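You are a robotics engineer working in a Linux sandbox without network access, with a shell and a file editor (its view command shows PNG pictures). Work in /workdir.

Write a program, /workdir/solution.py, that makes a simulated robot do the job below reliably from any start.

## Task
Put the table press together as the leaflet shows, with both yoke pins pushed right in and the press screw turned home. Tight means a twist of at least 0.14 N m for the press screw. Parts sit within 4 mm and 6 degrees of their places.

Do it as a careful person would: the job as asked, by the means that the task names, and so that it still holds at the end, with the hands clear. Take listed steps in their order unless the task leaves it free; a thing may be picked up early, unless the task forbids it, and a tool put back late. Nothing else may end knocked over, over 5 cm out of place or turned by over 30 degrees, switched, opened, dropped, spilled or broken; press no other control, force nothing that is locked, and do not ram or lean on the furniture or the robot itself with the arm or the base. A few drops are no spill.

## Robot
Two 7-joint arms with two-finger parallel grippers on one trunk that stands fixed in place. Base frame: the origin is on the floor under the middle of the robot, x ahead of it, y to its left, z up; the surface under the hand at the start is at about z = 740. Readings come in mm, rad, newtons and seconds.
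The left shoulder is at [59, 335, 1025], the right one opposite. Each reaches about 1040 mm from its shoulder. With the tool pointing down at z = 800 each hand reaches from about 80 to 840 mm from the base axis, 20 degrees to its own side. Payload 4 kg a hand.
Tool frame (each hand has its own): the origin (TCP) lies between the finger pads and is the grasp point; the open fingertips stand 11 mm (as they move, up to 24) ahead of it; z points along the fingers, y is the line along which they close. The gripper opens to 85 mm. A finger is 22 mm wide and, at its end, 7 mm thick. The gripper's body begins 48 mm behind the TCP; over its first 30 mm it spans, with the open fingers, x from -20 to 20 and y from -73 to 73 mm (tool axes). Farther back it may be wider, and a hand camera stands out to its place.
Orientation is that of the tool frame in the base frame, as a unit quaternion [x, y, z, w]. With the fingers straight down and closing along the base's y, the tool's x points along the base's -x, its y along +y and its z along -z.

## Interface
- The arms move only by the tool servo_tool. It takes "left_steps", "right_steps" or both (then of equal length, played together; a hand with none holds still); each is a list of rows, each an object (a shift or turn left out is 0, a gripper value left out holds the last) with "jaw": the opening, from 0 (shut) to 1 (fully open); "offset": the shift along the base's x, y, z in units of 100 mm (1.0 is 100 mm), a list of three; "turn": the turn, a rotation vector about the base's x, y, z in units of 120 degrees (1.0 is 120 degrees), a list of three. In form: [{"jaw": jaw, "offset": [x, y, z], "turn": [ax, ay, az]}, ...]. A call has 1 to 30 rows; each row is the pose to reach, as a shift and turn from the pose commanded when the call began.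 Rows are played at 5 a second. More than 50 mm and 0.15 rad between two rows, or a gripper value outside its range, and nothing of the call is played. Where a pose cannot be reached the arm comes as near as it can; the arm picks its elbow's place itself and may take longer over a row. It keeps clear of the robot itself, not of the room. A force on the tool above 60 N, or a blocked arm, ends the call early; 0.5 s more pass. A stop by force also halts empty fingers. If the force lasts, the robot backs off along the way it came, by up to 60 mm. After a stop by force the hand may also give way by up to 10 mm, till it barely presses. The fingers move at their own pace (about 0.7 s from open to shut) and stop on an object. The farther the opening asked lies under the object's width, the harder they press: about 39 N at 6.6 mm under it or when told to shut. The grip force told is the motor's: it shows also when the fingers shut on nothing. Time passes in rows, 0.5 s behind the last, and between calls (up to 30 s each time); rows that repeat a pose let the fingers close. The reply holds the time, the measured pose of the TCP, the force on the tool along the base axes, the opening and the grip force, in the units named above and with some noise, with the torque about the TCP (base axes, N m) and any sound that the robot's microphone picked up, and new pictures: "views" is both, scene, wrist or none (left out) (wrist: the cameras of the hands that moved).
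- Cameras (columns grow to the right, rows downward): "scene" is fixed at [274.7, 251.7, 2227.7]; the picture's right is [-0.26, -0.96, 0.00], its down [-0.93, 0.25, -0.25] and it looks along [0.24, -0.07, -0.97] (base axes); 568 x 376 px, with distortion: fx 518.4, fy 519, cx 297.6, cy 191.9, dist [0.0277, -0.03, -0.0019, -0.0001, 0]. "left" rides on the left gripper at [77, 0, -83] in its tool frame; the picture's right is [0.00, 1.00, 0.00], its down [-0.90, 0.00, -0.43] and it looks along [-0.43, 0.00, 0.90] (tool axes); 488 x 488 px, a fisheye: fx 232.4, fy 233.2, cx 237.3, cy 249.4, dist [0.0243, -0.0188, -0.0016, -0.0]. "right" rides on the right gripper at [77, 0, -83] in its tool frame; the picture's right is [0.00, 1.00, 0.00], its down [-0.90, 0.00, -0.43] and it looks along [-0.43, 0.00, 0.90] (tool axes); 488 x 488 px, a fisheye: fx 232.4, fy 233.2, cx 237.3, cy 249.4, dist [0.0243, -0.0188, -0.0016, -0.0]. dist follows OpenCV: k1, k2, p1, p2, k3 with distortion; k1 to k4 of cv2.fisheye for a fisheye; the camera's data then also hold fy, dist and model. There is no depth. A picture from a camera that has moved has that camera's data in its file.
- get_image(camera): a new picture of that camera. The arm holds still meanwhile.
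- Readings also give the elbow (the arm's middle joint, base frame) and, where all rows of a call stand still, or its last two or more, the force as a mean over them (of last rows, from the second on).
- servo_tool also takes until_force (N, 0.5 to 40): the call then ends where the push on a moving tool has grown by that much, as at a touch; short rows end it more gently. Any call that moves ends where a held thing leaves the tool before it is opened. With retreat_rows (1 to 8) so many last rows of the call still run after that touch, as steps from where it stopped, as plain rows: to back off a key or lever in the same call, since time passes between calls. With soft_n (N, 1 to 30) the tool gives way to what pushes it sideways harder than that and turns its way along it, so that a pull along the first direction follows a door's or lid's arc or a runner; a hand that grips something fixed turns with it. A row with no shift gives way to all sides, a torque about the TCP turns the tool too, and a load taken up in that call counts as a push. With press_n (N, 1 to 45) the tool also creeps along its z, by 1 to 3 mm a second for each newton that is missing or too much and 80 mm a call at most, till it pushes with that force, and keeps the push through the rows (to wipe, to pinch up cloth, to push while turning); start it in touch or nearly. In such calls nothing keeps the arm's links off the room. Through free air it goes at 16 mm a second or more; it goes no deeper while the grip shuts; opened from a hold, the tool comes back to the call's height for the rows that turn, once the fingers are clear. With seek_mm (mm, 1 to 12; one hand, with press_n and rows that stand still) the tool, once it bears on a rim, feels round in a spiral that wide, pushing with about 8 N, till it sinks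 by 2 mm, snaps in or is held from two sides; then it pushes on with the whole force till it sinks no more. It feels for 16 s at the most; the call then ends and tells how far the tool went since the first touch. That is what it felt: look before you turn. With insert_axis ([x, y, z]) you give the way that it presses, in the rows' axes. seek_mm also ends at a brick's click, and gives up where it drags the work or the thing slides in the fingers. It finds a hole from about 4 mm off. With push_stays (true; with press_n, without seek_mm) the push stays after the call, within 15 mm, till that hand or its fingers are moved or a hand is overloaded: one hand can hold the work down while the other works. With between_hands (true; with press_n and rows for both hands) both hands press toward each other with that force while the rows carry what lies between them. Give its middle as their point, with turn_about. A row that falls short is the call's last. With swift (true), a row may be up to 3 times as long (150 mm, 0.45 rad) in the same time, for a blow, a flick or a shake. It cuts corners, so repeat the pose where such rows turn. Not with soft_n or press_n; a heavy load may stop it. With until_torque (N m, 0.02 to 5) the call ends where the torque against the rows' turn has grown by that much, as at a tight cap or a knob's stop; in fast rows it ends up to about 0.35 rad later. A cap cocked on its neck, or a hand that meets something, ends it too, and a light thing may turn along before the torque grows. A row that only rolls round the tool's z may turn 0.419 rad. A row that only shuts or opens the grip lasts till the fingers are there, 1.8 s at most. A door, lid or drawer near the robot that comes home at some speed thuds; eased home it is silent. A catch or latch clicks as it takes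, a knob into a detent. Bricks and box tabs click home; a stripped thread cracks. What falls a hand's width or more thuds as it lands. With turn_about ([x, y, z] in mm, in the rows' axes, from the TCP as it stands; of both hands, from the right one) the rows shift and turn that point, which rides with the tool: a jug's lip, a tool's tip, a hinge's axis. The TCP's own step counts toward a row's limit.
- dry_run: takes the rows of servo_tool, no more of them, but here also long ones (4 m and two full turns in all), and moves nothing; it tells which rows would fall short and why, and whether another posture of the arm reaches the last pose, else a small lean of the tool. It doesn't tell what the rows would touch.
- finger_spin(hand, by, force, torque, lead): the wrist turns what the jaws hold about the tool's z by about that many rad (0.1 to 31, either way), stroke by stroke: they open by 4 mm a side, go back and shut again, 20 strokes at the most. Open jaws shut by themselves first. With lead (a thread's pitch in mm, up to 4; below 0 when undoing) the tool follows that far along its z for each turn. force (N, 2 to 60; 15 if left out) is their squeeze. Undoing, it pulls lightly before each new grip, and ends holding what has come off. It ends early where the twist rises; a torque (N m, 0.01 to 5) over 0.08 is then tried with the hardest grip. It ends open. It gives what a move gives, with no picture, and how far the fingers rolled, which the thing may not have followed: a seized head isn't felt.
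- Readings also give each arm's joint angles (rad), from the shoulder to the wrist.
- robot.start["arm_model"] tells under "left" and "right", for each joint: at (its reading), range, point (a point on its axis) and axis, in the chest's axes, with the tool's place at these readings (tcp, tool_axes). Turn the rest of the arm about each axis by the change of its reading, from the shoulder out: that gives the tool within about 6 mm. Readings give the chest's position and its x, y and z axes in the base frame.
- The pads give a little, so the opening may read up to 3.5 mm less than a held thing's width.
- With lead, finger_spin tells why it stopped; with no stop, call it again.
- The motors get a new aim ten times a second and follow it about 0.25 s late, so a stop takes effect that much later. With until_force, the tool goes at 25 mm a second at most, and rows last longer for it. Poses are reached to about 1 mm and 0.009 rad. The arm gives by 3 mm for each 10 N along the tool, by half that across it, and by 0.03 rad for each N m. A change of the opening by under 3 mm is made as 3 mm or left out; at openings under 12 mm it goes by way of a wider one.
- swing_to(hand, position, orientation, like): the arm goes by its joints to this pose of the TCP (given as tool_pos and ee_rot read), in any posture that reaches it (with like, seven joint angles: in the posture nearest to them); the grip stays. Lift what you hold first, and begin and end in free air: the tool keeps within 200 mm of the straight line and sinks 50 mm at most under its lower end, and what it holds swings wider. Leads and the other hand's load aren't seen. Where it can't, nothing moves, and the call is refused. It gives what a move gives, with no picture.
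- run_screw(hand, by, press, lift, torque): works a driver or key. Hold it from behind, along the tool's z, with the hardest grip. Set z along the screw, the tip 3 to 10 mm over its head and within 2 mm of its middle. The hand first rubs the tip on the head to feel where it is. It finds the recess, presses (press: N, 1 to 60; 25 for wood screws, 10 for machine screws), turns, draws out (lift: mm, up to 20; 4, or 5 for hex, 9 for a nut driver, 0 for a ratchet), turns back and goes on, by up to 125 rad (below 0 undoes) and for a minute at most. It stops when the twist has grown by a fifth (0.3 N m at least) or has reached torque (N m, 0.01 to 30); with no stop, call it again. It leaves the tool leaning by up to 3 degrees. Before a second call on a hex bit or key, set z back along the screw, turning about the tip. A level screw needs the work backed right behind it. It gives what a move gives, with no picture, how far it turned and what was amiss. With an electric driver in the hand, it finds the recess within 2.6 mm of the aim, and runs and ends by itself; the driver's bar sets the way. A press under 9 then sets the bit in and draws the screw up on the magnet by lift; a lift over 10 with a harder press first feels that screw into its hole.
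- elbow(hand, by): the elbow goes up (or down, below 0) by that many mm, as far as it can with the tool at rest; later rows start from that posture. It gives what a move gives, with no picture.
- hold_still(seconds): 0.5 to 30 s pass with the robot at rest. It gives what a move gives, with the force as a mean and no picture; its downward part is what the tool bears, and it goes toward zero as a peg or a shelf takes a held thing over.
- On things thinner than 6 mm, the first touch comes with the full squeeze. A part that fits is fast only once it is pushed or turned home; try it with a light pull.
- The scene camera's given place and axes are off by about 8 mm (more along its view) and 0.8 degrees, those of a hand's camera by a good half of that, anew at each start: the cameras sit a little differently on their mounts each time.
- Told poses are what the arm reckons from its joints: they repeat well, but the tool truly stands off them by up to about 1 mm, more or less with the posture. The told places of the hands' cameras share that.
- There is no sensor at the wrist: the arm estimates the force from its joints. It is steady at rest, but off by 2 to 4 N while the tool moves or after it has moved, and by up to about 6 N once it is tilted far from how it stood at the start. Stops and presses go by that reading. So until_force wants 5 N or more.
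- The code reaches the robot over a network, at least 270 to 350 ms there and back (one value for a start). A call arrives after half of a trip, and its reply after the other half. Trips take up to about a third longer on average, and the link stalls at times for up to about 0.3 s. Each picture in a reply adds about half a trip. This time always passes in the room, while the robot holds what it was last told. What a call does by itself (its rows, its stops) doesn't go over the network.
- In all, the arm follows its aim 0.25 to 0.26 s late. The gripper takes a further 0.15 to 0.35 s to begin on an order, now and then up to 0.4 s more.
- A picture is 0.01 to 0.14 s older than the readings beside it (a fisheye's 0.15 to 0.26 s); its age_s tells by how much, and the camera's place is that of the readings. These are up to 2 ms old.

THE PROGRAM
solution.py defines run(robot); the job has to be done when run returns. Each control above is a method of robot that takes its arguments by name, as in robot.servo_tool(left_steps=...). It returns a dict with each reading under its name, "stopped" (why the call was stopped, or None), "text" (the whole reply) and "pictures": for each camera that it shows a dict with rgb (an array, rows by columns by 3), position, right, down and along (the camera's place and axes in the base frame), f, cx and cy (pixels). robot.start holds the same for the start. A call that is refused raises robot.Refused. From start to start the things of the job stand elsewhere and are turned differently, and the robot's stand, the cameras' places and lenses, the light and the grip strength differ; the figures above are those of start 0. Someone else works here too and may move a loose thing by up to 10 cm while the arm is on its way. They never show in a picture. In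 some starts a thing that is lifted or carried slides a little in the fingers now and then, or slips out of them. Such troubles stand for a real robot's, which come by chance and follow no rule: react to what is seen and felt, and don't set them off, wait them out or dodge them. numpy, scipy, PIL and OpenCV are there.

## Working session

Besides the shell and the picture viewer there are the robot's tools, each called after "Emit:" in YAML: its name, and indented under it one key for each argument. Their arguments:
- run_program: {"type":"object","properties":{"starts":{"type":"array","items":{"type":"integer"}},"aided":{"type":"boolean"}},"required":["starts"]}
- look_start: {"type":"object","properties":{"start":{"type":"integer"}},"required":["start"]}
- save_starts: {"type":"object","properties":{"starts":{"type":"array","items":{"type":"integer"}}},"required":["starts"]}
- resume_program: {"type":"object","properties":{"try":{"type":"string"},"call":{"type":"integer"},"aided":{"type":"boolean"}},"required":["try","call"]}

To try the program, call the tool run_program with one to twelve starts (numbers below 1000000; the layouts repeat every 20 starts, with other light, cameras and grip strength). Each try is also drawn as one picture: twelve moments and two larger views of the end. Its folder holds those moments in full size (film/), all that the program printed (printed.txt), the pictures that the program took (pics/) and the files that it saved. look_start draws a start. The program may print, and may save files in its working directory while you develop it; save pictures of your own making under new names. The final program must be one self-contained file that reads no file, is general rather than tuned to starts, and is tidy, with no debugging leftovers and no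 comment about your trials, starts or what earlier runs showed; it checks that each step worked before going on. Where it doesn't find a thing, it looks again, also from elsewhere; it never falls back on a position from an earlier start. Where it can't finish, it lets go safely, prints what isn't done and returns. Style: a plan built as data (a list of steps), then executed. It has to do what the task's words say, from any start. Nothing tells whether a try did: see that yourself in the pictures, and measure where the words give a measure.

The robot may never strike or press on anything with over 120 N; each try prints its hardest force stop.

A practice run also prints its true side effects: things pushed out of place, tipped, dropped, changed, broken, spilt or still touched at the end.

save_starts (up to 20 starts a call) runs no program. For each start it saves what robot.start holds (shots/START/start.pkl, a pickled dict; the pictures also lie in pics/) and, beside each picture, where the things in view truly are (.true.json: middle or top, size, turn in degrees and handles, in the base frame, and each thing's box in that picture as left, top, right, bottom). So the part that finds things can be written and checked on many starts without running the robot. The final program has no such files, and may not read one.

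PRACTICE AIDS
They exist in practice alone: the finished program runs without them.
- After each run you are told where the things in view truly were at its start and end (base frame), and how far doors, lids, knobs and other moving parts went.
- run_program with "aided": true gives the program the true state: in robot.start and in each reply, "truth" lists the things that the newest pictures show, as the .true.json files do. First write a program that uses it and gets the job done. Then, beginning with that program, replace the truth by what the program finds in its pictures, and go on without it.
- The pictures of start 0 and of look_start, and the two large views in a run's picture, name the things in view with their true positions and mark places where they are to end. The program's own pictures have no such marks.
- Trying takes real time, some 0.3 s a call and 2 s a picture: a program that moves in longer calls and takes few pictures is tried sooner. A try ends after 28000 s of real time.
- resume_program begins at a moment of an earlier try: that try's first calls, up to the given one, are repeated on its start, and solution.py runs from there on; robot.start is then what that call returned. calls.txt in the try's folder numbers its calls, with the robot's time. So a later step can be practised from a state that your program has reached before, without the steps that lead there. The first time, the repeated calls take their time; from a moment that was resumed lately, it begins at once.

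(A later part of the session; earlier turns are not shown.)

View /workdir/v/top.png

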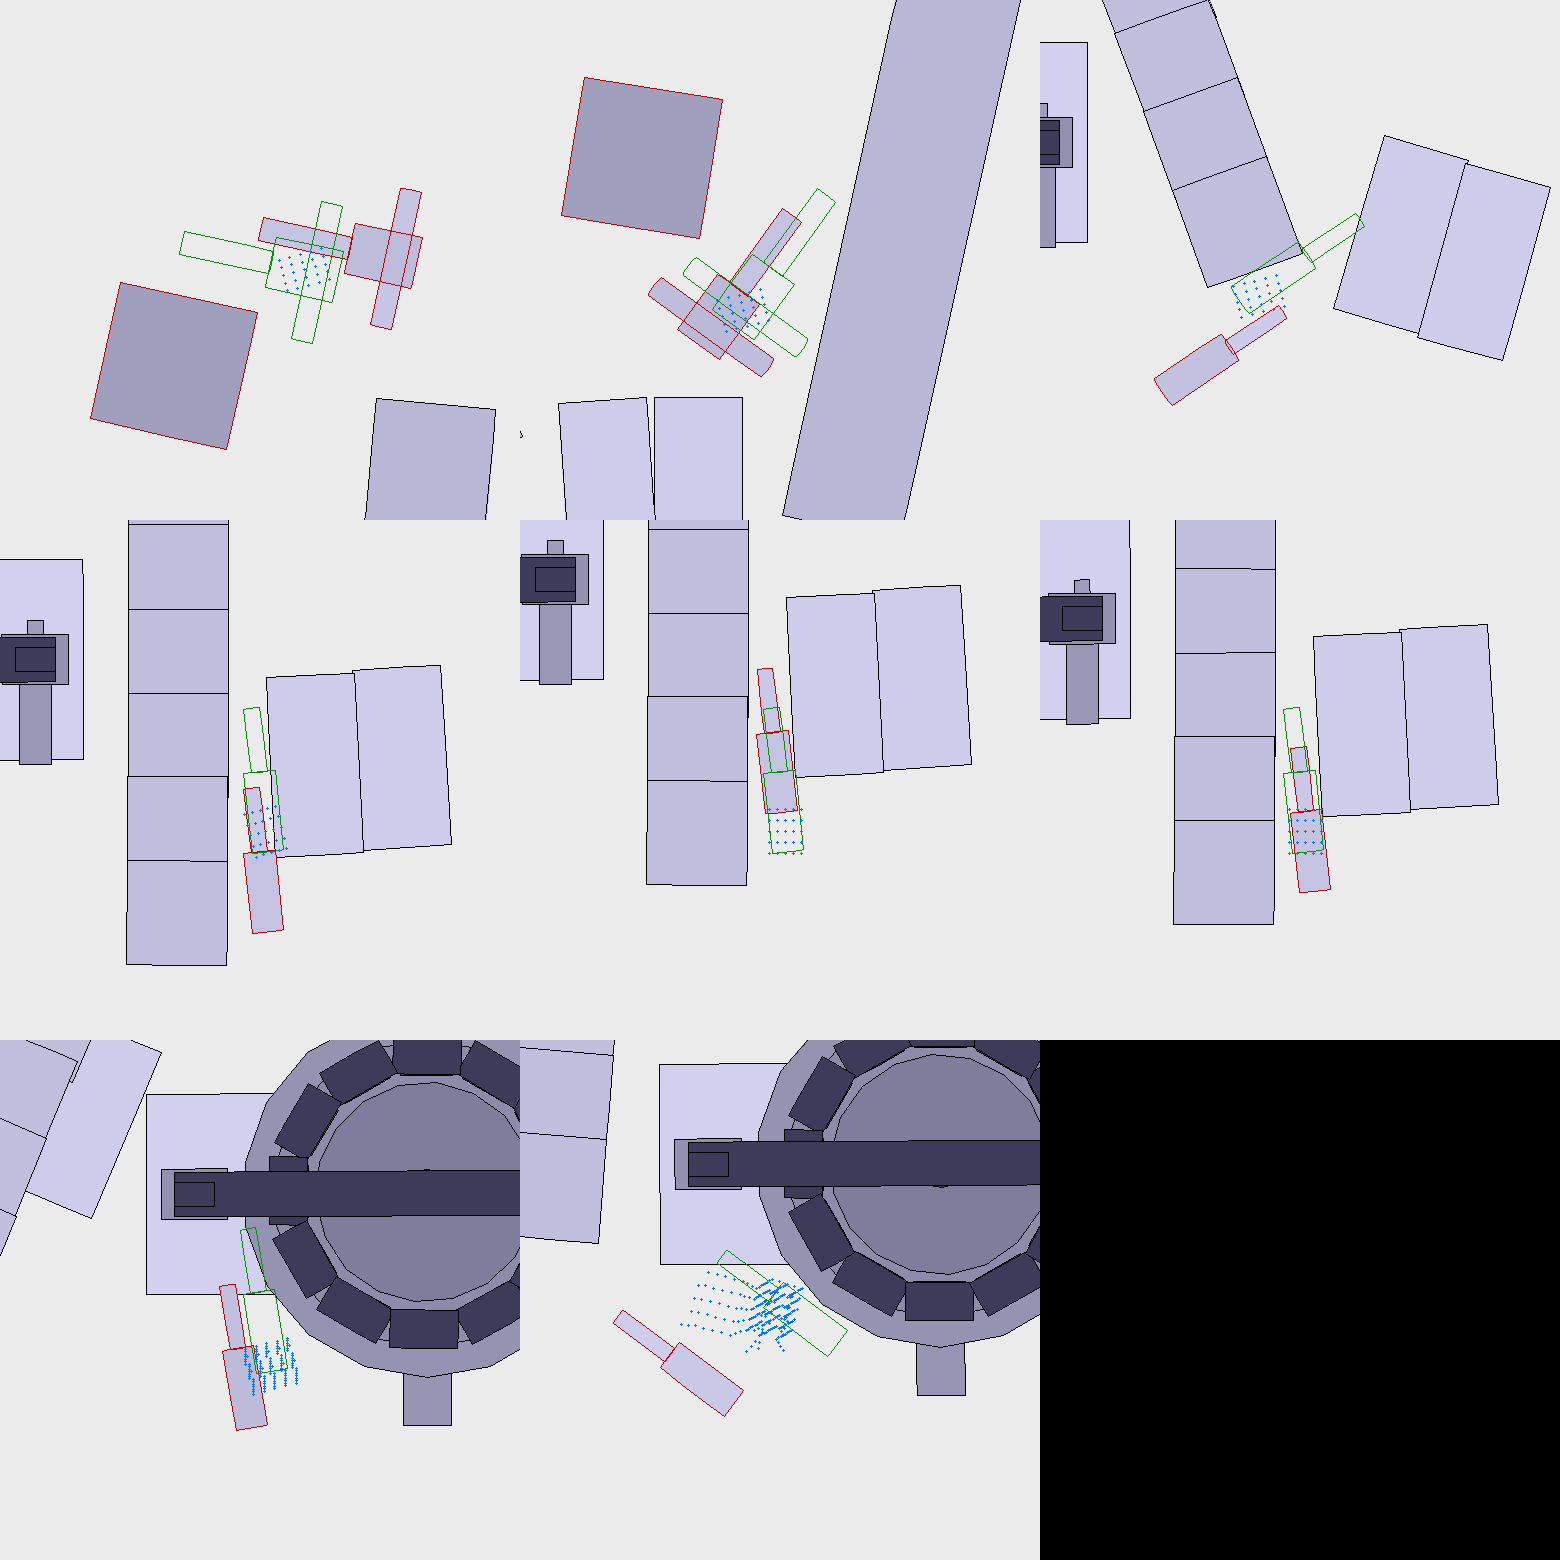

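Emit:
run_program:
  starts: [100,101,102,103,104,105,106,107,108,109,110,111]

```text
start 100: the program ran to its end; ended at 2528 s after 671 calls; force stops 0; side effects: none; picture: runs/025_start100/film.png
truly, at the start (base frame, mm): oak stave middle [552.0, 328.0, 796.0], turned -82.0 degrees; oak stave middle [594.0, 333.0, 796.0], turned -82.0 degrees; oak stave middle [635.0, 339.0, 796.0], turned -82.0 degrees; oak stave middle [677.0, 345.0, 796.0], turned -82.0 degrees; oak stave middle [718.0, 351.0, 796.0], turned -82.0 degrees; oak stave middle [760.0, 357.0, 796.0], turned -82.0 degrees; oak stave middle [462.0, -99.0, 796.0], turned -94.0 degrees; oak stave middle [504.0, -102.0, 796.0], turned -94.0 degrees; oak stave middle [546.0, -105.0, 796.0], turned -94.0 degrees; oak stave middle [587.0, -108.0, 796.0], turned -94.0 degrees; oak stave middle [629.0, -110.0, 796.0], turned -94.0 degrees; oak stave middle [671.0, -113.0, 796.0], turned -94.0 degrees; yoke pin middle [556.0, -182.0, 758.0], turned -95.0 degrees; yoke pin middle [551.0, -226.0, 758.0], turned -95.0 degrees; top hoop middle [532.0, 543.0, 749.0], turned 179.0 degrees; pressing plate middle [740.0, 600.0, 787.0], turned 110.0 degrees
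truly, at the end (base frame, mm): oak stave middle [622.0, 175.0, 835.0], turned -30.0 degrees; oak stave middle [645.0, 88.0, 835.0], turned 60.0 degrees; oak stave middle [590.0, 184.0, 835.0], turned 0.0 degrees; oak stave middle [622.0, 65.0, 835.0], turned -150.0 degrees; oak stave middle [654.0, 120.0, 835.0], turned 90.0 degrees; oak stave middle [590.0, 56.0, 835.0], turned -180.0 degrees; oak stave middle [558.0, 65.0, 835.0], turned 150.0 degrees; oak stave middle [645.0, 152.0, 835.0], turned -60.0 degrees; oak stave middle [558.0, 175.0, 835.0], turned -150.0 degrees; oak stave middle [535.0, 152.0, 835.0], turned -120.0 degrees; oak stave middle [535.0, 88.0, 835.0], turned 120.0 degrees; oak stave middle [526.0, 120.0, 835.0], turned 90.0 degrees; yoke pin middle [556.0, -182.0, 758.0], turned -95.0 degrees; yoke pin middle [551.0, -226.0, 758.0], turned -95.0 degrees; top hoop middle [582.0, 697.0, 749.0], turned 170.0 degrees; pressing plate middle [740.0, 600.0, 787.0], turned 110.0 degrees
put the hoop over the staves: the hoop is not felt where it was seen
put the hoop over the staves: the hoop does not come to lie so that it can be put in
put the hoop over the staves: the hoop is not felt where it was seen
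put the hoop over the staves: the hoop is not felt where it was seen
put the hoop over the staves: the hoop does not come to lie so that it can be put in
put the hoop over the staves: the hoop is not felt where it was seen
put the hoop over the staves: the hoop does not come to lie so that it can be put in
not done: put the hoop over the staves; put the pressing plate inside; stand the yoke in its sockets; push pin 1 right in; push pin 2 right in; look closely at the press screw; put the press screw into the nut; turn the press screw home

start 101: the program ran to its end; ended at 2818 s after 700 calls; force stops 0; side effects: none; picture: runs/025_start101/film.png
truly, at the start (base frame, mm): oak stave middle [463.0, 405.0, 796.0], turned -111.0 degrees; oak stave middle [502.0, 390.0, 796.0], turned -111.0 degrees; oak stave middle [542.0, 375.0, 796.0], turned -111.0 degrees; oak stave middle [581.0, 360.0, 796.0], turned -111.0 degrees; oak stave middle [620.0, 345.0, 796.0], turned -111.0 degrees; oak stave middle [659.0, 330.0, 796.0], turned -111.0 degrees; oak stave middle [464.0, -59.0, 796.0], turned -67.0 degrees; oak stave middle [502.0, -43.0, 796.0], turned -67.0 degrees; oak stave middle [541.0, -26.0, 796.0], turned -67.0 degrees; oak stave middle [580.0, -10.0, 796.0], turned -67.0 degrees; oak stave middle [618.0, 7.0, 796.0], turned -67.0 degrees; oak stave middle [657.0, 23.0, 796.0], turned -67.0 degrees; yoke pin middle [423.0, -137.0, 758.0], turned -89.0 degrees; yoke pin middle [424.0, -181.0, 758.0], turned -89.0 degrees; top hoop middle [443.0, 612.0, 749.0], turned 31.0 degrees; pressing plate middle [643.0, 535.0, 787.0], turned -113.0 degrees
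truly, at the end (base frame, mm): oak stave middle [458.0, 226.0, 835.0], turned -150.0 degrees; oak stave middle [490.0, 234.0, 835.0], turned 0.0 degrees; oak stave middle [545.0, 138.0, 835.0], turned 60.0 degrees; oak stave middle [458.0, 115.0, 835.0], turned -31.0 degrees; oak stave middle [522.0, 226.0, 835.0], turned -31.0 degrees; oak stave middle [490.0, 106.0, 835.0], turned -1.0 degrees; oak stave middle [522.0, 115.0, 835.0], turned 30.0 degrees; oak stave middle [426.0, 170.0, 835.0], turned 90.0 degrees; oak stave middle [434.0, 202.0, 835.0], turned 60.0 degrees; oak stave middle [554.0, 170.0, 835.0], turned 89.0 degrees; oak stave middle [435.0, 138.0, 835.0], turned -61.0 degrees; oak stave middle [545.0, 202.0, 835.0], turned -60.0 degrees; yoke pin middle [423.0, -137.0, 758.0], turned -89.0 degrees; yoke pin middle [424.0, -181.0, 758.0], turned -89.0 degrees; top hoop middle [493.0, 750.0, 749.0], turned 25.0 degrees; pressing plate middle [643.0, 535.0, 787.0], turned -113.0 degrees
put the hoop over the staves: the hoop does not come to lie so that it can be put in
put the hoop over the staves: the hoop does not come to lie so that it can be put in
put the hoop over the staves: the hoop does not come to lie so that it can be put in
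put the hoop over the staves: the hoop is not felt where it was seen
put the hoop over the staves: the hoop is not felt where it was seen
put the hoop over the staves: the hoop does not come to lie so that it can be put in
put the hoop over the staves: the hoop is not felt where it was seen
not done: put the hoop over the staves; put the pressing plate inside; stand the yoke in its sockets; push pin 1 right in; push pin 2 right in; look closely at the press screw; put the press screw into the nut; turn the press screw home

start 102: the program ran to its end; ended at 1446 s after 585 calls; force stops 0; side effects: none; picture: runs/025_start102/film.png
truly, at the start (base frame, mm): oak stave middle [405.0, 286.0, 796.0], turned -104.0 degrees; oak stave middle [446.0, 276.0, 796.0], turned -104.0 degrees; oak stave middle [487.0, 266.0, 796.0], turned -104.0 degrees; oak stave middle [528.0, 256.0, 796.0], turned -104.0 degrees; oak stave middle [568.0, 246.0, 796.0], turned -104.0 degrees; oak stave middle [609.0, 237.0, 796.0], turned -104.0 degrees; oak stave middle [371.0, -157.0, 796.0], turned -82.0 degrees; oak stave middle [413.0, -152.0, 796.0], turned -82.0 degrees; oak stave middle [454.0, -146.0, 796.0], turned -82.0 degrees; oak stave middle [496.0, -140.0, 796.0], turned -82.0 degrees; oak stave middle [538.0, -134.0, 796.0], turned -82.0 degrees; oak stave middle [579.0, -129.0, 796.0], turned -82.0 degrees; yoke pin middle [401.0, -228.0, 758.0], turned -90.0 degrees; yoke pin middle [401.0, -272.0, 758.0], turned -90.0 degrees; top hoop middle [385.0, 472.0, 749.0], turned -102.0 degrees; pressing plate middle [612.0, 472.0, 787.0], turned 132.0 degrees
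truly, at the end (base frame, mm): oak stave middle [495.0, 38.0, 835.0], turned -120.0 degrees; oak stave middle [384.0, 38.0, 835.0], turned -60.0 degrees; oak stave middle [408.0, 15.0, 835.0], turned -30.0 degrees; oak stave middle [440.0, 6.0, 835.0], turned 0.0 degrees; oak stave middle [376.0, 70.0, 835.0], turned -90.0 degrees; oak stave middle [504.0, 70.0, 835.0], turned 90.0 degrees; oak stave middle [384.0, 102.0, 835.0], turned 60.0 degrees; oak stave middle [440.0, 134.0, 835.0], turned -1.0 degrees; yoke pin middle [423.0, -45.0, 786.0], turned -91.0 degrees; yoke pin middle [423.0, 186.0, 786.0], turned -90.0 degrees; top hoop middle [440.0, 70.0, 879.0], turned -131.0 degrees; pressing plate middle [440.0, 68.0, 854.0], turned 42.0 degrees; press yoke middle [440.0, 70.0, 858.0], turned 90.0 degrees; press screw middle [440.0, 70.0, 942.0], turned 105.0 degrees; yoke stand middle [533.0, -364.0, 755.0], turned 9.0 degrees
stand stave 12 in a slot: the stave slipped out of the right hand
the press is assembled

start 103: the program ran to its end; ended at 2279 s after 577 calls; force stops 0; side effects: none; picture: runs/025_start103/film.png
truly, at the start (base frame, mm): oak stave middle [540.0, 389.0, 796.0], turned -99.0 degrees; oak stave middle [582.0, 383.0, 796.0], turned -99.0 degrees; oak stave middle [623.0, 376.0, 796.0], turned -99.0 degrees; oak stave middle [665.0, 369.0, 796.0], turned -99.0 degrees; oak stave middle [706.0, 363.0, 796.0], turned -99.0 degrees; oak stave middle [747.0, 356.0, 796.0], turned -99.0 degrees; oak stave middle [479.0, 1.0, 796.0], turned -101.0 degrees; oak stave middle [520.0, -8.0, 796.0], turned -101.0 degrees; oak stave middle [561.0, -16.0, 796.0], turned -101.0 degrees; oak stave middle [603.0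, -24.0, 796.0], turned -101.0 degrees; oak stave middle [644.0, -32.0, 796.0], turned -101.0 degrees; oak stave middle [685.0, -40.0, 796.0], turned -101.0 degrees; yoke pin middle [540.0, -126.0, 758.0], turned -87.0 degrees; yoke pin middle [542.0, -170.0, 758.0], turned -87.0 degrees; top hoop middle [562.0, 552.0, 749.0], turned -60.0 degrees; pressing plate middle [762.0, 649.0, 787.0], turned 22.0 degrees
truly, at the end (base frame, mm): oak stave middle [646.0, 138.0, 835.0], turned 60.0 degrees; oak stave middle [558.0, 115.0, 835.0], turned -30.0 degrees; oak stave middle [622.0, 226.0, 835.0], turned -29.0 degrees; oak stave middle [622.0, 115.0, 835.0], turned 30.0 degrees; oak stave middle [654.0, 170.0, 835.0], turned 90.0 degrees; oak stave middle [590.0, 106.0, 835.0], turned 0.0 degrees; oak stave middle [645.0, 202.0, 835.0], turned -60.0 degrees; oak stave middle [534.0, 138.0, 835.0], turned -60.0 degrees; oak stave middle [558.0, 226.0, 835.0], turned 30.0 degrees; oak stave middle [534.0, 202.0, 835.0], turned -120.0 degrees; oak stave middle [590.0, 234.0, 835.0], turned 0.0 degrees; oak stave middle [526.0, 170.0, 835.0], turned -90.0 degrees; yoke pin middle [540.0, -126.0, 758.0], turned -87.0 degrees; yoke pin middle [542.0, -170.0, 758.0], turned -87.0 degrees; top hoop middle [606.0, 521.0, 749.0], turned -56.0 degrees; pressing plate middle [762.0, 649.0, 787.0], turned 22.0 degrees
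put the hoop over the staves: the hoop is not felt where it was seen
put the hoop over the staves: the hoop is not felt where it was seen
put the hoop over the staves: the hoop does not come to lie so that it can be put in
put the hoop over the staves: the hoop is not felt where it was seen
put the hoop over the staves: the hoop does not come to lie so that it can be put in
put the hoop over the staves: the hoop is not felt where it was seen
put the hoop over the staves: the hoop does not come to lie so that it can be put in
not done: put the hoop over the staves; put the pressing plate inside; stand the yoke in its sockets; push pin 1 right in; push pin 2 right in; look closely at the press screw; put the press screw into the nut; turn the press screw home

start 104: the program ran to its end; ended at 2275 s after 637 calls; force stops 0; side effects: none; picture: runs/025_start104/film.png
truly, at the start (base frame, mm): oak stave middle [437.0, 416.0, 796.0], turned -94.0 degrees; oak stave middle [479.0, 413.0, 796.0], turned -94.0 degrees; oak stave middle [521.0, 410.0, 796.0], turned -94.0 degrees; oak stave middle [562.0, 407.0, 796.0], turned -94.0 degrees; oak stave middle [604.0, 404.0, 796.0], turned -94.0 degrees; oak stave middle [646.0, 401.0, 796.0], turned -94.0 degrees; oak stave middle [380.0, -11.0, 796.0], turned -80.0 degrees; oak stave middle [422.0, -4.0, 796.0], turned -80.0 degrees; oak stave middle [463.0, 4.0, 796.0], turned -80.0 degrees; oak stave middle [504.0, 11.0, 796.0], turned -80.0 degrees; oak stave middle [546.0, 19.0, 796.0], turned -80.0 degrees; oak stave middle [587.0, 26.0, 796.0], turned -80.0 degrees; yoke pin middle [459.0, -87.0, 758.0], turned -82.0 degrees; yoke pin middle [465.0, -131.0, 758.0], turned -82.0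 degrees; top hoop middle [408.0, 618.0, 749.0], turned -153.0 degrees; pressing plate middle [608.0, 540.0, 787.0], turned -109.0 degrees
truly, at the end (base frame, mm): oak stave middle [434.0, 188.0, 835.0], turned -60.0 degrees; oak stave middle [426.0, 220.0, 835.0], turned -90.0 degrees; oak stave middle [490.0, 284.0, 835.0], turned 0.0 degrees; oak stave middle [522.0, 276.0, 835.0], turned -30.0 degrees; oak stave middle [522.0, 165.0, 835.0], turned -150.0 degrees; oak stave middle [490.0, 156.0, 835.0], turned 0.0 degrees; oak stave middle [458.0, 164.0, 835.0], turned 150.0 degrees; oak stave middle [554.0, 220.0, 835.0], turned 90.0 degrees; oak stave middle [545.0, 188.0, 835.0], turned 60.0 degrees; oak stave middle [434.0, 252.0, 835.0], turned -120.0 degrees; oak stave middle [458.0, 275.0, 835.0], turned -150.0 degrees; oak stave middle [545.0, 252.0, 835.0], turned -60.0 degrees; yoke pin middle [459.0, -87.0, 758.0], turned -82.0 degrees; yoke pin middle [465.0, -131.0, 758.0], turned -82.0 degrees; top hoop middle [492.0, 700.0, 749.0], turned -161.0 degrees; pressing plate middle [608.0, 540.0, 787.0], turned -109.0 degrees
stand stave 12 in a slot: the stave is felt -5.2 mm off its place
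put the hoop over the staves: the hoop is not felt where it was seen
put the hoop over the staves: the hoop does not come to lie so that it can be put in
put the hoop over the staves: the hoop is not felt where it was seen
put the hoop over the staves: the hoop is not felt where it was seen
put the hoop over the staves: the hoop is not felt where it was seen
put the hoop over the staves: the hoop is not felt where it was seen
put the hoop over the staves: the hoop is not felt where it was seen
not done: put the hoop over the staves; put the pressing plate inside; stand the yoke in its sockets; push pin 1 right in; push pin 2 right in; look closely at the press screw; put the press screw into the nut; turn the press screw home

start 105: the program ran to its end; ended at 2158 s after 630 calls; force stops 0; side effects: none; picture: runs/025_start105/film.png
truly, at the start (base frame, mm): oak stave middle [369.0, 265.0, 796.0], turned -88.0 degrees; oak stave middle [411.0, 267.0, 796.0], turned -88.0 degrees; oak stave middle [453.0, 269.0, 796.0], turned -88.0 degrees; oak stave middle [495.0, 271.0, 796.0], turned -88.0 degrees; oak stave middle [537.0, 272.0, 796.0], turned -88.0 degrees; oak stave middle [579.0, 274.0, 796.0], turned -88.0 degrees; oak stave middle [417.0, -142.0, 796.0], turned -95.0 degrees; oak stave middle [459.0, -145.0, 796.0], turned -95.0 degrees; oak stave middle [501.0, -149.0, 796.0], turned -95.0 degrees; oak stave middle [543.0, -152.0, 796.0], turned -95.0 degrees; oak stave middle [585.0, -155.0, 796.0], turned -95.0 degrees; oak stave middle [626.0, -159.0, 796.0], turned -95.0 degrees; yoke pin middle [400.0, -238.0, 758.0], turned -99.0 degrees; yoke pin middle [393.0, -281.0, 758.0], turned -99.0 degrees; top hoop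 middle [552.0, 440.0, 749.0], turned 160.0 degrees; pressing plate middle [626.0, 77.0, 787.0], turned 104.0 degrees
truly, at the end (base frame, mm): oak stave middle [490.0, 134.0, 835.0], turned 0.0 degrees; oak stave middle [458.0, 15.0, 835.0], turned -30.0 degrees; oak stave middle [522.0, 125.0, 835.0], turned -30.0 degrees; oak stave middle [458.0, 125.0, 835.0], turned -150.0 degrees; oak stave middle [554.0, 70.0, 835.0], turned -91.0 degrees; oak stave middle [490.0, 6.0, 835.0], turned 0.0 degrees; oak stave middle [435.0, 38.0, 835.0], turned 120.0 degrees; oak stave middle [435.0, 102.0, 835.0], turned -120.0 degrees; oak stave middle [545.0, 38.0, 835.0], turned -120.0 degrees; oak stave middle [426.0, 70.0, 835.0], turned 90.0 degrees; oak stave middle [545.0, 102.0, 835.0], turned 120.0 degrees; oak stave middle [522.0, 15.0, 835.0], turned 30.0 degrees; yoke pin middle [400.0, -238.0, 758.0], turned -99.0 degrees; yoke pin middle [393.0, -281.0, 758.0], turned -99.0 degrees; top hoop middle [642.0, 520.0, 749.0], turned 161.0 degrees; pressing plate middle [626.0, 77.0, 787.0], turned 104.0 degrees
put the hoop over the staves: the hoop is not felt where it was seen
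put the hoop over the staves: the hoop is not felt where it was seen
put the hoop over the staves: the hoop is not felt where it was seen
put the hoop over the staves: the hoop is not felt where it was seen
put the hoop over the staves: no hoop is to be seen
put the hoop over the staves: the hoop does not come to lie so that it can be put in
put the hoop over the staves: the hoop is not felt where it was seen
not done: put the hoop over the staves; put the pressing plate inside; stand the yoke in its sockets; push pin 1 right in; push pin 2 right in; look closely at the press screw; put the press screw into the nut; turn the press screw home

start 106: the program ran to its end; ended at 2942 s after 956 calls; force stops 0; side effects: yoke block tipped; yoke block on the floor; press yoke on the floor; picture: runs/025_start106/film.png
truly, at the start (base frame, mm): oak stave middle [413.0, 464.0, 796.0], turned -100.0 degrees; oak stave middle [455.0, 457.0, 796.0], turned -100.0 degrees; oak stave middle [496.0, 450.0, 796.0], turned -100.0 degrees; oak stave middle [538.0, 442.0, 796.0], turned -100.0 degrees; oak stave middle [579.0, 435.0, 796.0], turned -100.0 degrees; oak stave middle [620.0, 427.0, 796.0], turned -100.0 degrees; oak stave middle [423.0, 3.0, 796.0], turned -87.0 degrees; oak stave middle [465.0, 5.0, 796.0], turned -87.0 degrees; oak stave middle [507.0, 7.0, 796.0], turned -87.0 degrees; oak stave middle [549.0, 9.0, 796.0], turned -87.0 degrees; oak stave middle [591.0, 11.0, 796.0], turned -87.0 degrees; oak stave middle [633.0, 14.0, 796.0], turned -87.0 degrees; yoke pin middle [467.0, -92.0, 758.0], turned -110.0 degrees; yoke pin middle [451.0, -133.0, 758.0], turned -110.0 degrees; top hoop middle [440.0, 671.0, 749.0], turned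 130.0 degrees; pressing plate middle [662.0, 258.0, 787.0], turned 76.0 degrees
truly, at the end (base frame, mm): oak stave middle [522.0, 276.0, 835.0], turned -30.0 degrees; oak stave middle [435.0, 252.0, 835.0], turned -120.0 degrees; oak stave middle [522.0, 165.0, 835.0], turned 30.0 degrees; oak stave middle [458.0, 165.0, 835.0], turned -30.0 degrees; oak stave middle [545.0, 188.0, 835.0], turned 60.0 degrees; oak stave middle [458.0, 276.0, 835.0], turned 30.0 degrees; oak stave middle [392.0, 108.0, 745.0], turned -147.0 degrees; oak stave middle [490.0, 156.0, 835.0], turned 0.0 degrees; oak stave middle [545.0, 252.0, 835.0], turned -59.0 degrees; oak stave middle [554.0, 220.0, 835.0], turned 90.0 degrees; oak stave middle [426.0, 220.0, 835.0], turned -90.0 degrees; oak stave middle [490.0, 284.0, 835.0], turned 0.0 degrees; yoke pin middle [467.0, -92.0, 758.0], turned -110.0 degrees; yoke pin middle [451.0, -133.0, 758.0], turned -110.0 degrees; top hoop middle [440.0, 671.0, 749.0], turned 130.0 degrees; pressing plate middle [662.0, 258.0, 787.0], turned 76.0 degrees
stand stave 12 in a slot: the right arm cannot follow to [435. 187. 904.]
stand stave 12 in a slot: the stave is not where it was
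stand stave 12 in a slot: no stave is to be seen
stand stave 12 in a slot: no stave is to be seen
stand stave 12 in a slot: no stave is to be seen
stand stave 12 in a slot: no stave is to be seen
stand stave 12 in a slot: no stave is to be seen
not done: stand stave 12 in a slot; put the hoop over the staves; put the pressing plate inside; stand the yoke in its sockets; push pin 1 right in; push pin 2 right in; look closely at the press screw; put the press screw into the nut; turn the press screw home

start 107: the program ran to its end; ended at 2017 s after 546 calls; force stops 0; side effects: none; picture: runs/025_start107/film.png
truly, at the start (base frame, mm): oak stave middle [505.0, 386.0, 796.0], turned -94.0 degrees; oak stave middle [547.0, 384.0, 796.0], turned -94.0 degrees; oak stave middle [589.0, 381.0, 796.0], turned -94.0 degrees; oak stave middle [631.0, 378.0, 796.0], turned -94.0 degrees; oak stave middle [673.0, 375.0, 796.0], turned -94.0 degrees; oak stave middle [715.0, 373.0, 796.0], turned -94.0 degrees; oak stave middle [470.0, -51.0, 796.0], turned -91.0 degrees; oak stave middle [512.0, -52.0, 796.0], turned -91.0 degrees; oak stave middle [553.0, -53.0, 796.0], turned -91.0 degrees; oak stave middle [595.0, -54.0, 796.0], turned -91.0 degrees; oak stave middle [637.0, -55.0, 796.0], turned -91.0 degrees; oak stave middle [679.0, -56.0, 796.0], turned -91.0 degrees; yoke pin middle [535.0, -147.0, 758.0], turned -117.0 degrees; yoke pin middle [515.0, -187.0, 758.0], turned -117.0 degrees; top hoop middle [572.0, 554.0, 749.0], turned 122.0 degrees; pressing plate middle [762.0, 564.0, 787.0], turned -104.0 degrees
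truly, at the end (base frame, mm): oak stave middle [645.0, 138.0, 835.0], turned 60.0 degrees; oak stave middle [590.0, 234.0, 835.0], turned 0.0 degrees; oak stave middle [622.0, 226.0, 835.0], turned -30.0 degrees; oak stave middle [622.0, 115.0, 835.0], turned -150.0 degrees; oak stave middle [654.0, 170.0, 835.0], turned 90.0 degrees; oak stave middle [590.0, 106.0, 835.0], turned 0.0 degrees; oak stave middle [535.0, 202.0, 835.0], turned -120.0 degrees; oak stave middle [558.0, 115.0, 835.0], turned -30.0 degrees; oak stave middle [558.0, 226.0, 835.0], turned 30.0 degrees; oak stave middle [645.0, 202.0, 835.0], turned -60.0 degrees; oak stave middle [535.0, 138.0, 835.0], turned -60.0 degrees; oak stave middle [526.0, 170.0, 835.0], turned -89.0 degrees; yoke pin middle [535.0, -147.0, 758.0], turned -117.0 degrees; yoke pin middle [515.0, -187.0, 758.0], turned -117.0 degrees; top hoop middle [607.0, 640.0, 749.0], turned 117.0 degrees; pressing plate middle [762.0, 564.0, 787.0], turned -104.0 degrees
stand stave 6 in a slot: the stave slipped out of the left hand
put the hoop over the staves: the hoop is not felt where it was seen
put the hoop over the staves: the hoop is not felt where it was seen
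put the hoop over the staves: the hoop does not come to lie so that it can be put in
put the hoop over the staves: the hoop is not felt where it was seen
put the hoop over the staves: the hoop is not felt where it was seen
put the hoop over the staves: the hoop is not felt where it was seen
put the hoop over the staves: the hoop is not felt where it was seen
not done: put the hoop over the staves; put the pressing plate inside; stand the yoke in its sockets; push pin 1 right in; push pin 2 right in; look closely at the press screw; put the press screw into the nut; turn the press screw home

start 108: the program ran to its end; ended at 2655 s after 712 calls; force stops 0; side effects: none; picture: runs/025_start108/film.png
truly, at the start (base frame, mm): oak stave middle [422.0, 277.0, 796.0], turned -91.0 degrees; oak stave middle [464.0, 276.0, 796.0], turned -91.0 degrees; oak stave middle [506.0, 276.0, 796.0], turned -91.0 degrees; oak stave middle [548.0, 275.0, 796.0], turned -91.0 degrees; oak stave middle [590.0, 275.0, 796.0], turned -91.0 degrees; oak stave middle [632.0, 274.0, 796.0], turned -91.0 degrees; oak stave middle [452.0, -170.0, 796.0], turned -92.0 degrees; oak stave middle [494.0, -172.0, 796.0], turned -92.0 degrees; oak stave middle [536.0, -173.0, 796.0], turned -92.0 degrees; oak stave middle [578.0, -175.0, 796.0], turned -92.0 degrees; oak stave middle [620.0, -177.0, 796.0], turned -92.0 degrees; oak stave middle [662.0, -178.0, 796.0], turned -92.0 degrees; yoke pin middle [463.0, -259.0, 758.0], turned -112.0 degrees; yoke pin middle [447.0, -300.0, 758.0], turned -112.0 degrees; top hoop middle [442.0, 446.0, 749.0], turned 101.0 degrees; pressing plate middle [651.0, 477.0, 787.0], turned 55.0 degrees
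truly, at the end (base frame, mm): oak stave middle [596.0, -12.0, 835.0], turned 60.0 degrees; oak stave middle [572.0, -35.0, 835.0], turned -150.0 degrees; oak stave middle [484.0, -12.0, 835.0], turned -60.0 degrees; oak stave middle [595.0, 52.0, 835.0], turned -60.0 degrees; oak stave middle [604.0, 20.0, 835.0], turned -90.0 degrees; oak stave middle [540.0, -44.0, 835.0], turned 0.0 degrees; oak stave middle [508.0, -35.0, 835.0], turned 150.0 degrees; oak stave middle [572.0, 76.0, 835.0], turned 150.0 degrees; oak stave middle [484.0, 52.0, 835.0], turned 60.0 degrees; oak stave middle [540.0, 84.0, 835.0], turned -180.0 degrees; oak stave middle [476.0, 20.0, 835.0], turned 90.0 degrees; oak stave middle [508.0, 75.0, 835.0], turned 30.0 degrees; yoke pin middle [463.0, -259.0, 758.0], turned -112.0 degrees; yoke pin middle [447.0, -300.0, 758.0], turned -112.0 degrees; top hoop middle [499.0, 432.0, 749.0], turned 102.0 degrees; pressing plate middle [651.0, 477.0, 787.0], turned 55.0 degrees
put the hoop over the staves: the hoop does not come to lie so that it can be put in
put the hoop over the staves: the hoop is not felt where it was seen
put the hoop over the staves: the hoop is not felt where it was seen
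put the hoop over the staves: no hoop is to be seen
put the hoop over the staves: the hoop does not come to lie so that it can be put in
put the hoop over the staves: the hoop does not come to lie so that it can be put in
put the hoop over the staves: the hoop is not felt where it was seen
not done: put the hoop over the staves; put the pressing plate inside; stand the yoke in its sockets; push pin 1 right in; push pin 2 right in; look closely at the press screw; put the press screw into the nut; turn the press screw home

start 109: the program ran to its end; ended at 2019 s after 552 calls; force stops 0; side effects: none; picture: runs/025_start109/film.png
truly, at the start (base frame, mm): oak stave middle [372.0, 270.0, 796.0], turned -77.0 degrees; oak stave middle [413.0, 279.0, 796.0], turned -77.0 degrees; oak stave middle [454.0, 288.0, 796.0], turned -77.0 degrees; oak stave middle [495.0, 297.0, 796.0], turned -77.0 degrees; oak stave middle [536.0, 306.0, 796.0], turned -77.0 degrees; oak stave middle [577.0, 315.0, 796.0], turned -77.0 degrees; oak stave middle [350.0, -126.0, 796.0], turned -88.0 degrees; oak stave middle [392.0, -125.0, 796.0], turned -88.0 degrees; oak stave middle [434.0, -123.0, 796.0], turned -88.0 degrees; oak stave middle [476.0, -121.0, 796.0], turned -88.0 degrees; oak stave middle [518.0, -120.0, 796.0], turned -88.0 degrees; oak stave middle [560.0, -118.0, 796.0], turned -88.0 degrees; yoke pin middle [366.0, -228.0, 758.0], turned -115.0 degrees; yoke pin middle [348.0, -268.0, 758.0], turned -115.0 degrees; top hoop middle [386.0, 538.0, 749.0], turned 33.0 degrees; pressing plate middle [643.0, 460.0, 787.0], turned 47.0 degrees
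truly, at the end (base frame, mm): oak stave middle [495.0, 102.0, 835.0], turned -60.0 degrees; oak stave middle [440.0, 134.0, 835.0], turned 0.0 degrees; oak stave middle [408.0, 126.0, 835.0], turned -150.0 degrees; oak stave middle [472.0, 126.0, 835.0], turned -30.0 degrees; oak stave middle [504.0, 70.0, 835.0], turned -90.0 degrees; oak stave middle [440.0, 6.0, 835.0], turned 0.0 degrees; oak stave middle [385.0, 102.0, 835.0], turned -120.0 degrees; oak stave middle [385.0, 38.0, 835.0], turned -60.0 degrees; oak stave middle [376.0, 70.0, 835.0], turned -90.0 degrees; oak stave middle [472.0, 15.0, 835.0], turned 30.0 degrees; oak stave middle [495.0, 38.0, 835.0], turned 60.0 degrees; oak stave middle [408.0, 15.0, 835.0], turned -30.0 degrees; yoke pin middle [366.0, -228.0, 758.0], turned -115.0 degrees; yoke pin middle [348.0, -268.0, 758.0], turned -115.0 degrees; top hoop middle [510.0, 644.0, 749.0], turned 30.0 degrees; pressing plate middle [643.0, 460.0, 787.0], turned 47.0 degrees
put the hoop over the staves: the hoop does not come to lie so that it can be put in
put the hoop over the staves: the hoop is not felt where it was seen
put the hoop over the staves: the hoop is not felt where it was seen
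put the hoop over the staves: the hoop is not felt where it was seen
put the hoop over the staves: the hoop is not felt where it was seen
put the hoop over the staves: the hoop is not felt where it was seen
put the hoop over the staves: the hoop is not felt where it was seen
not done: put the hoop over the staves; put the pressing plate inside; stand the yoke in its sockets; push pin 1 right in; push pin 2 right in; look closely at the press screw; put the press screw into the nut; turn the press screw home

start 110: the program ran to its end; ended at 2464 s after 680 calls; force stops 0; side effects: none; picture: runs/025_start110/film.png
truly, at the start (base frame, mm): oak stave middle [439.0, 388.0, 796.0], turned -119.0 degrees; oak stave middle [476.0, 367.0, 796.0], turned -119.0 degrees; oak stave middle [513.0, 347.0, 796.0], turned -119.0 degrees; oak stave middle [549.0, 327.0, 796.0], turned -119.0 degrees; oak stave middle [586.0, 306.0, 796.0], turned -119.0 degrees; oak stave middle [623.0, 286.0, 796.0], turned -119.0 degrees; oak stave middle [409.0, -96.0, 796.0], turned -87.0 degrees; oak stave middle [451.0, -94.0, 796.0], turned -87.0 degrees; oak stave middle [493.0, -92.0, 796.0], turned -87.0 degrees; oak stave middle [535.0, -89.0, 796.0], turned -87.0 degrees; oak stave middle [577.0, -87.0, 796.0], turned -87.0 degrees; oak stave middle [619.0, -85.0, 796.0], turned -87.0 degrees; yoke pin middle [340.0, -170.0, 758.0], turned -81.0 degrees; yoke pin middle [347.0, -213.0, 758.0], turned -81.0 degrees; top hoop middle [418.0, 545.0, 749.0], turned 19.0 degrees; pressing plate middle [611.0, 540.0, 787.0], turned -171.0 degrees
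truly, at the end (base frame, mm): oak stave middle [472.0, 65.0, 835.0], turned 30.0 degrees; oak stave middle [495.0, 88.0, 835.0], turned 60.0 degrees; oak stave middle [440.0, 184.0, 835.0], turned 0.0 degrees; oak stave middle [472.0, 176.0, 835.0], turned -30.0 degrees; oak stave middle [504.0, 120.0, 835.0], turned -90.0 degrees; oak stave middle [440.0, 56.0, 835.0], turned 0.0 degrees; oak stave middle [495.0, 152.0, 835.0], turned -60.0 degrees; oak stave middle [408.0, 175.0, 835.0], turned -150.0 degrees; oak stave middle [376.0, 120.0, 835.0], turned -90.0 degrees; oak stave middle [408.0, 64.0, 835.0], turned -30.0 degrees; oak stave middle [385.0, 88.0, 835.0], turned -60.0 degrees; oak stave middle [385.0, 152.0, 835.0], turned -120.0 degrees; yoke pin middle [340.0, -170.0, 758.0], turned -81.0 degrees; yoke pin middle [347.0, -213.0, 758.0], turned -81.0 degrees; top hoop middle [452.0, 655.0, 749.0], turned 13.0 degrees; pressing plate middle [611.0, 540.0, 787.0], turned -171.0 degrees
stand stave 7 in a slot: the stave slipped out of the right hand
put the hoop over the staves: the hoop is not felt where it was seen
put the hoop over the staves: the hoop is not felt where it was seen
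put the hoop over the staves: the hoop is not felt where it was seen
put the hoop over the staves: the hoop is not felt where it was seen
put the hoop over the staves: the hoop is not felt where it was seen
put the hoop over the staves: the hoop is not felt where it was seen
put the hoop over the staves: the hoop is not felt where it was seen
not done: put the hoop over the staves; put the pressing plate inside; stand the yoke in its sockets; push pin 1 right in; push pin 2 right in; look closely at the press screw; put the press screw into the nut; turn the press screw home

start 111: the program ran to its end; ended at 1354 s after 545 calls; force stops 0; side effects: none; picture: runs/025_start111/film.png
truly, at the start (base frame, mm): oak stave middle [392.0, 360.0, 796.0], turned -88.0 degrees; oak stave middle [434.0, 362.0, 796.0], turned -88.0 degrees; oak stave middle [476.0, 364.0, 796.0], turned -88.0 degrees; oak stave middle [518.0, 365.0, 796.0], turned -88.0 degrees; oak stave middle [560.0, 367.0, 796.0], turned -88.0 degrees; oak stave middle [602.0, 368.0, 796.0], turned -88.0 degrees; oak stave middle [375.0, -33.0, 796.0], turned -89.0 degrees; oak stave middle [417.0, -32.0, 796.0], turned -89.0 degrees; oak stave middle [459.0, -31.0, 796.0], turned -89.0 degrees; oak stave middle [501.0, -30.0, 796.0], turned -89.0 degrees; oak stave middle [543.0, -29.0, 796.0], turned -89.0 degrees; oak stave middle [585.0, -28.0, 796.0], turned -89.0 degrees; yoke pin middle [478.0, -119.0, 758.0], turned -103.0 degrees; yoke pin middle [468.0, -161.0, 758.0], turned -103.0 degrees; top hoop middle [435.0, 551.0, 749.0], turned -73.0 degrees; pressing plate middle [621.0, 537.0, 787.0], turned 158.0 degrees
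truly, at the end (base frame, mm): oak stave middle [545.0, 202.0, 835.0], turned -60.0 degrees; oak stave middle [554.0, 170.0, 835.0], turned 90.0 degrees; oak stave middle [458.0, 225.0, 835.0], turned -151.0 degrees; oak stave middle [545.0, 138.0, 835.0], turned 60.0 degrees; oak stave middle [426.0, 170.0, 835.0], turned -91.0 degrees; oak stave middle [490.0, 106.0, 835.0], turned 0.0 degrees; oak stave middle [522.0, 115.0, 835.0], turned -150.0 degrees; oak stave middle [435.0, 202.0, 835.0], turned -120.0 degrees; yoke pin middle [472.0, 286.0, 786.0], turned -90.0 degrees; yoke pin middle [471.0, 54.0, 786.0], turned -89.0 degrees; top hoop middle [490.0, 170.0, 879.0], turned 47.0 degrees; pressing plate middle [491.0, 169.0, 854.0], turned 160.0 degrees; press yoke middle [490.0, 170.0, 858.0], turned 90.0 degrees; press screw middle [490.0, 170.0, 942.0], turned -168.0 degrees; slotted block middle [497.0, 364.0, 752.0], turned -88.0 degrees
the press is assembled
```

```bash
cd /workdir; ls runs | tail -13; grep -n -A12 "STEP put the hoop" runs/025_start100/trace.txt | head -40 | cut -c1-220; echo; grep -n -A6 "STEP put the hoop" runs/025_start102/trace.txt | head -20 | cut -c1-220
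```

```text
024_start76
025_start100
025_start101
025_start102
025_start103
025_start104
025_start105
025_start106
025_start107
025_start108
025_start109
025_start110
025_start111
157:STEP put the hoop over the staves 728 call 328
158-DRAG hoop left [533. 611. 783.] yaw 105 lean [-0.  0.] [25.  0.  0.]
159-  touch True [-0.22  0.15 -0.88]
160-     stray hoop 0.57/375 [554. 545. 751.] 0.57/373 [554. 545. 751.] 0.57/372 [554. 545. 751.]
161-  stray found hoop [554. 545. 751.] [0.01 0.02 1.  ]
162-DRAG hoop left [589. 487. 786.] yaw 105 lean [-0.  0.] [ 3.47 19.7   0.  ]
163-  touch True [ 0.33  0.5  -3.29]
164-     stray hoop 0.54/360 [558. 561. 750.] 0.54/357 [558. 561. 750.] 0.54/356 [558. 561. 750.]
165-  stray found hoop [558. 561. 750.] [-0.  0.  1.]
166-DRAG hoop left [625. 549. 783.] yaw 105 lean [-0.  0.] [ 12.86 -15.32   0.  ]
167-  touch True [ 1.2   0.23 -0.68]
168-     stray hoop 0.53/347 [570. 549. 750.] 0.53/348 [570. 549. 750.] 0.53/348 [570. 549. 750.]
169-  stray found hoop [570. 549. 750.] [-0. -0.  1.]
--
178:STEP put the hoop over the staves 1064 call 391
179-DRAG hoop left [561. 605. 783.] yaw 105 lean [-0.  0.] [20.  0.  0.]
180-  touch True [-1.08 -0.14 -0.48]
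181-     stray hoop 0.60/389 [577. 538. 753.] 0.60/388 [577. 538. 753.] 0.60/387 [577. 538. 753.]
182-  stray found hoop [577. 538. 753.] [-0.02  0.03  1.  ]
183-DRAG hoop left [518. 502. 786.] yaw 105 lean [-0.  0.] [-12.86  15.32   0.  ]
184-  touch True [ 0.02  0.   -3.53]
185-     stray hoop 0.57/371 [568. 551. 752.] 0.56/368 [568. 551. 752.] 0.52/344 [568. 551. 750.]
186-  stray found hoop [568. 551. 752.] [-0.01  0.03  1.  ]
187-DRAG hoop left [534. 492. 787.] yaw 105 lean [-0.  0.] [-3.47 19.7   0.  ]
188-  touch True [-0.63  0.19 -4.61]
189-     stray hoop 0.53/351 [567. 568. 750.] 0.53/347 [567. 568. 750.] 0.52/345 [567. 568. 750.]
190-  stray found hoop [567. 568. 750.] [-0.  0.  1.]
--
200:STEP put the hoop over the staves 1401 call 456
201-DRAG hoop left [527. 488. 785.] yaw -165 lean [-0. -0.] [18.79 -6.84  0.  ]
202-  touch True [ 0.71 -0.52 -2.05]
203-     stray hoop 0.59/387 [582. 541. 753.] 0.54/357 [582. 540. 750.] 0.58/385 [582. 541. 753.]
204-  stray found hoop [582. 541. 753.] [0.   0.04 1.  ]
205-DRAG hoop left [605. 476. 789.] yaw 105 lean [-0.  0.] [ -3.47 -19.7    0.  ]
206-  touch None [ 0.56 -0.54 -6.16]
207-  found hoop [582. 541. 759.] [0. 0. 1.]
208-TROUBLE put the hoop over the staves the hoop is not felt where it was seen
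209:STEP put the hoop over the staves 1532 call 480
210-DRAG hoop left [582. 609. 783.] yaw 105 lean [-0.  0.] [-10.42  59.09   0.  ]
211-  touch True [-0.04  0.39 -0.48]

160:STEP put the hoop over the staves 817 call 334
161-JOB hoop left cost 23 0 w 19.0 take [444. 505. 774.] yaw 120 lean [-0.  0.] put [507.  70. 904.] yaw 90 lean [0. 0.]
162-  pre #55 0.56 75 [-1.  -1.1  0. ] [0. 0. 0.]
163-  at [-0.09 -0.2   0.32] [ 1.   0.4 -2.2]
164-  hover [-0.8 -0.4 -1. ] 29.9 18.8 [ 0.09  0.7  -0.8   1.38  0.51  1.27  0.65]
165-  held #56 0.65 70 [-0.3  0.  -4.7] [-0.3 -0.3  0. ]
166-  peck [0. 0.] 7.7 then 19.0/16.0 [-1.2 -0.7  0.7] [-0.2   0.27 -2.41]
```

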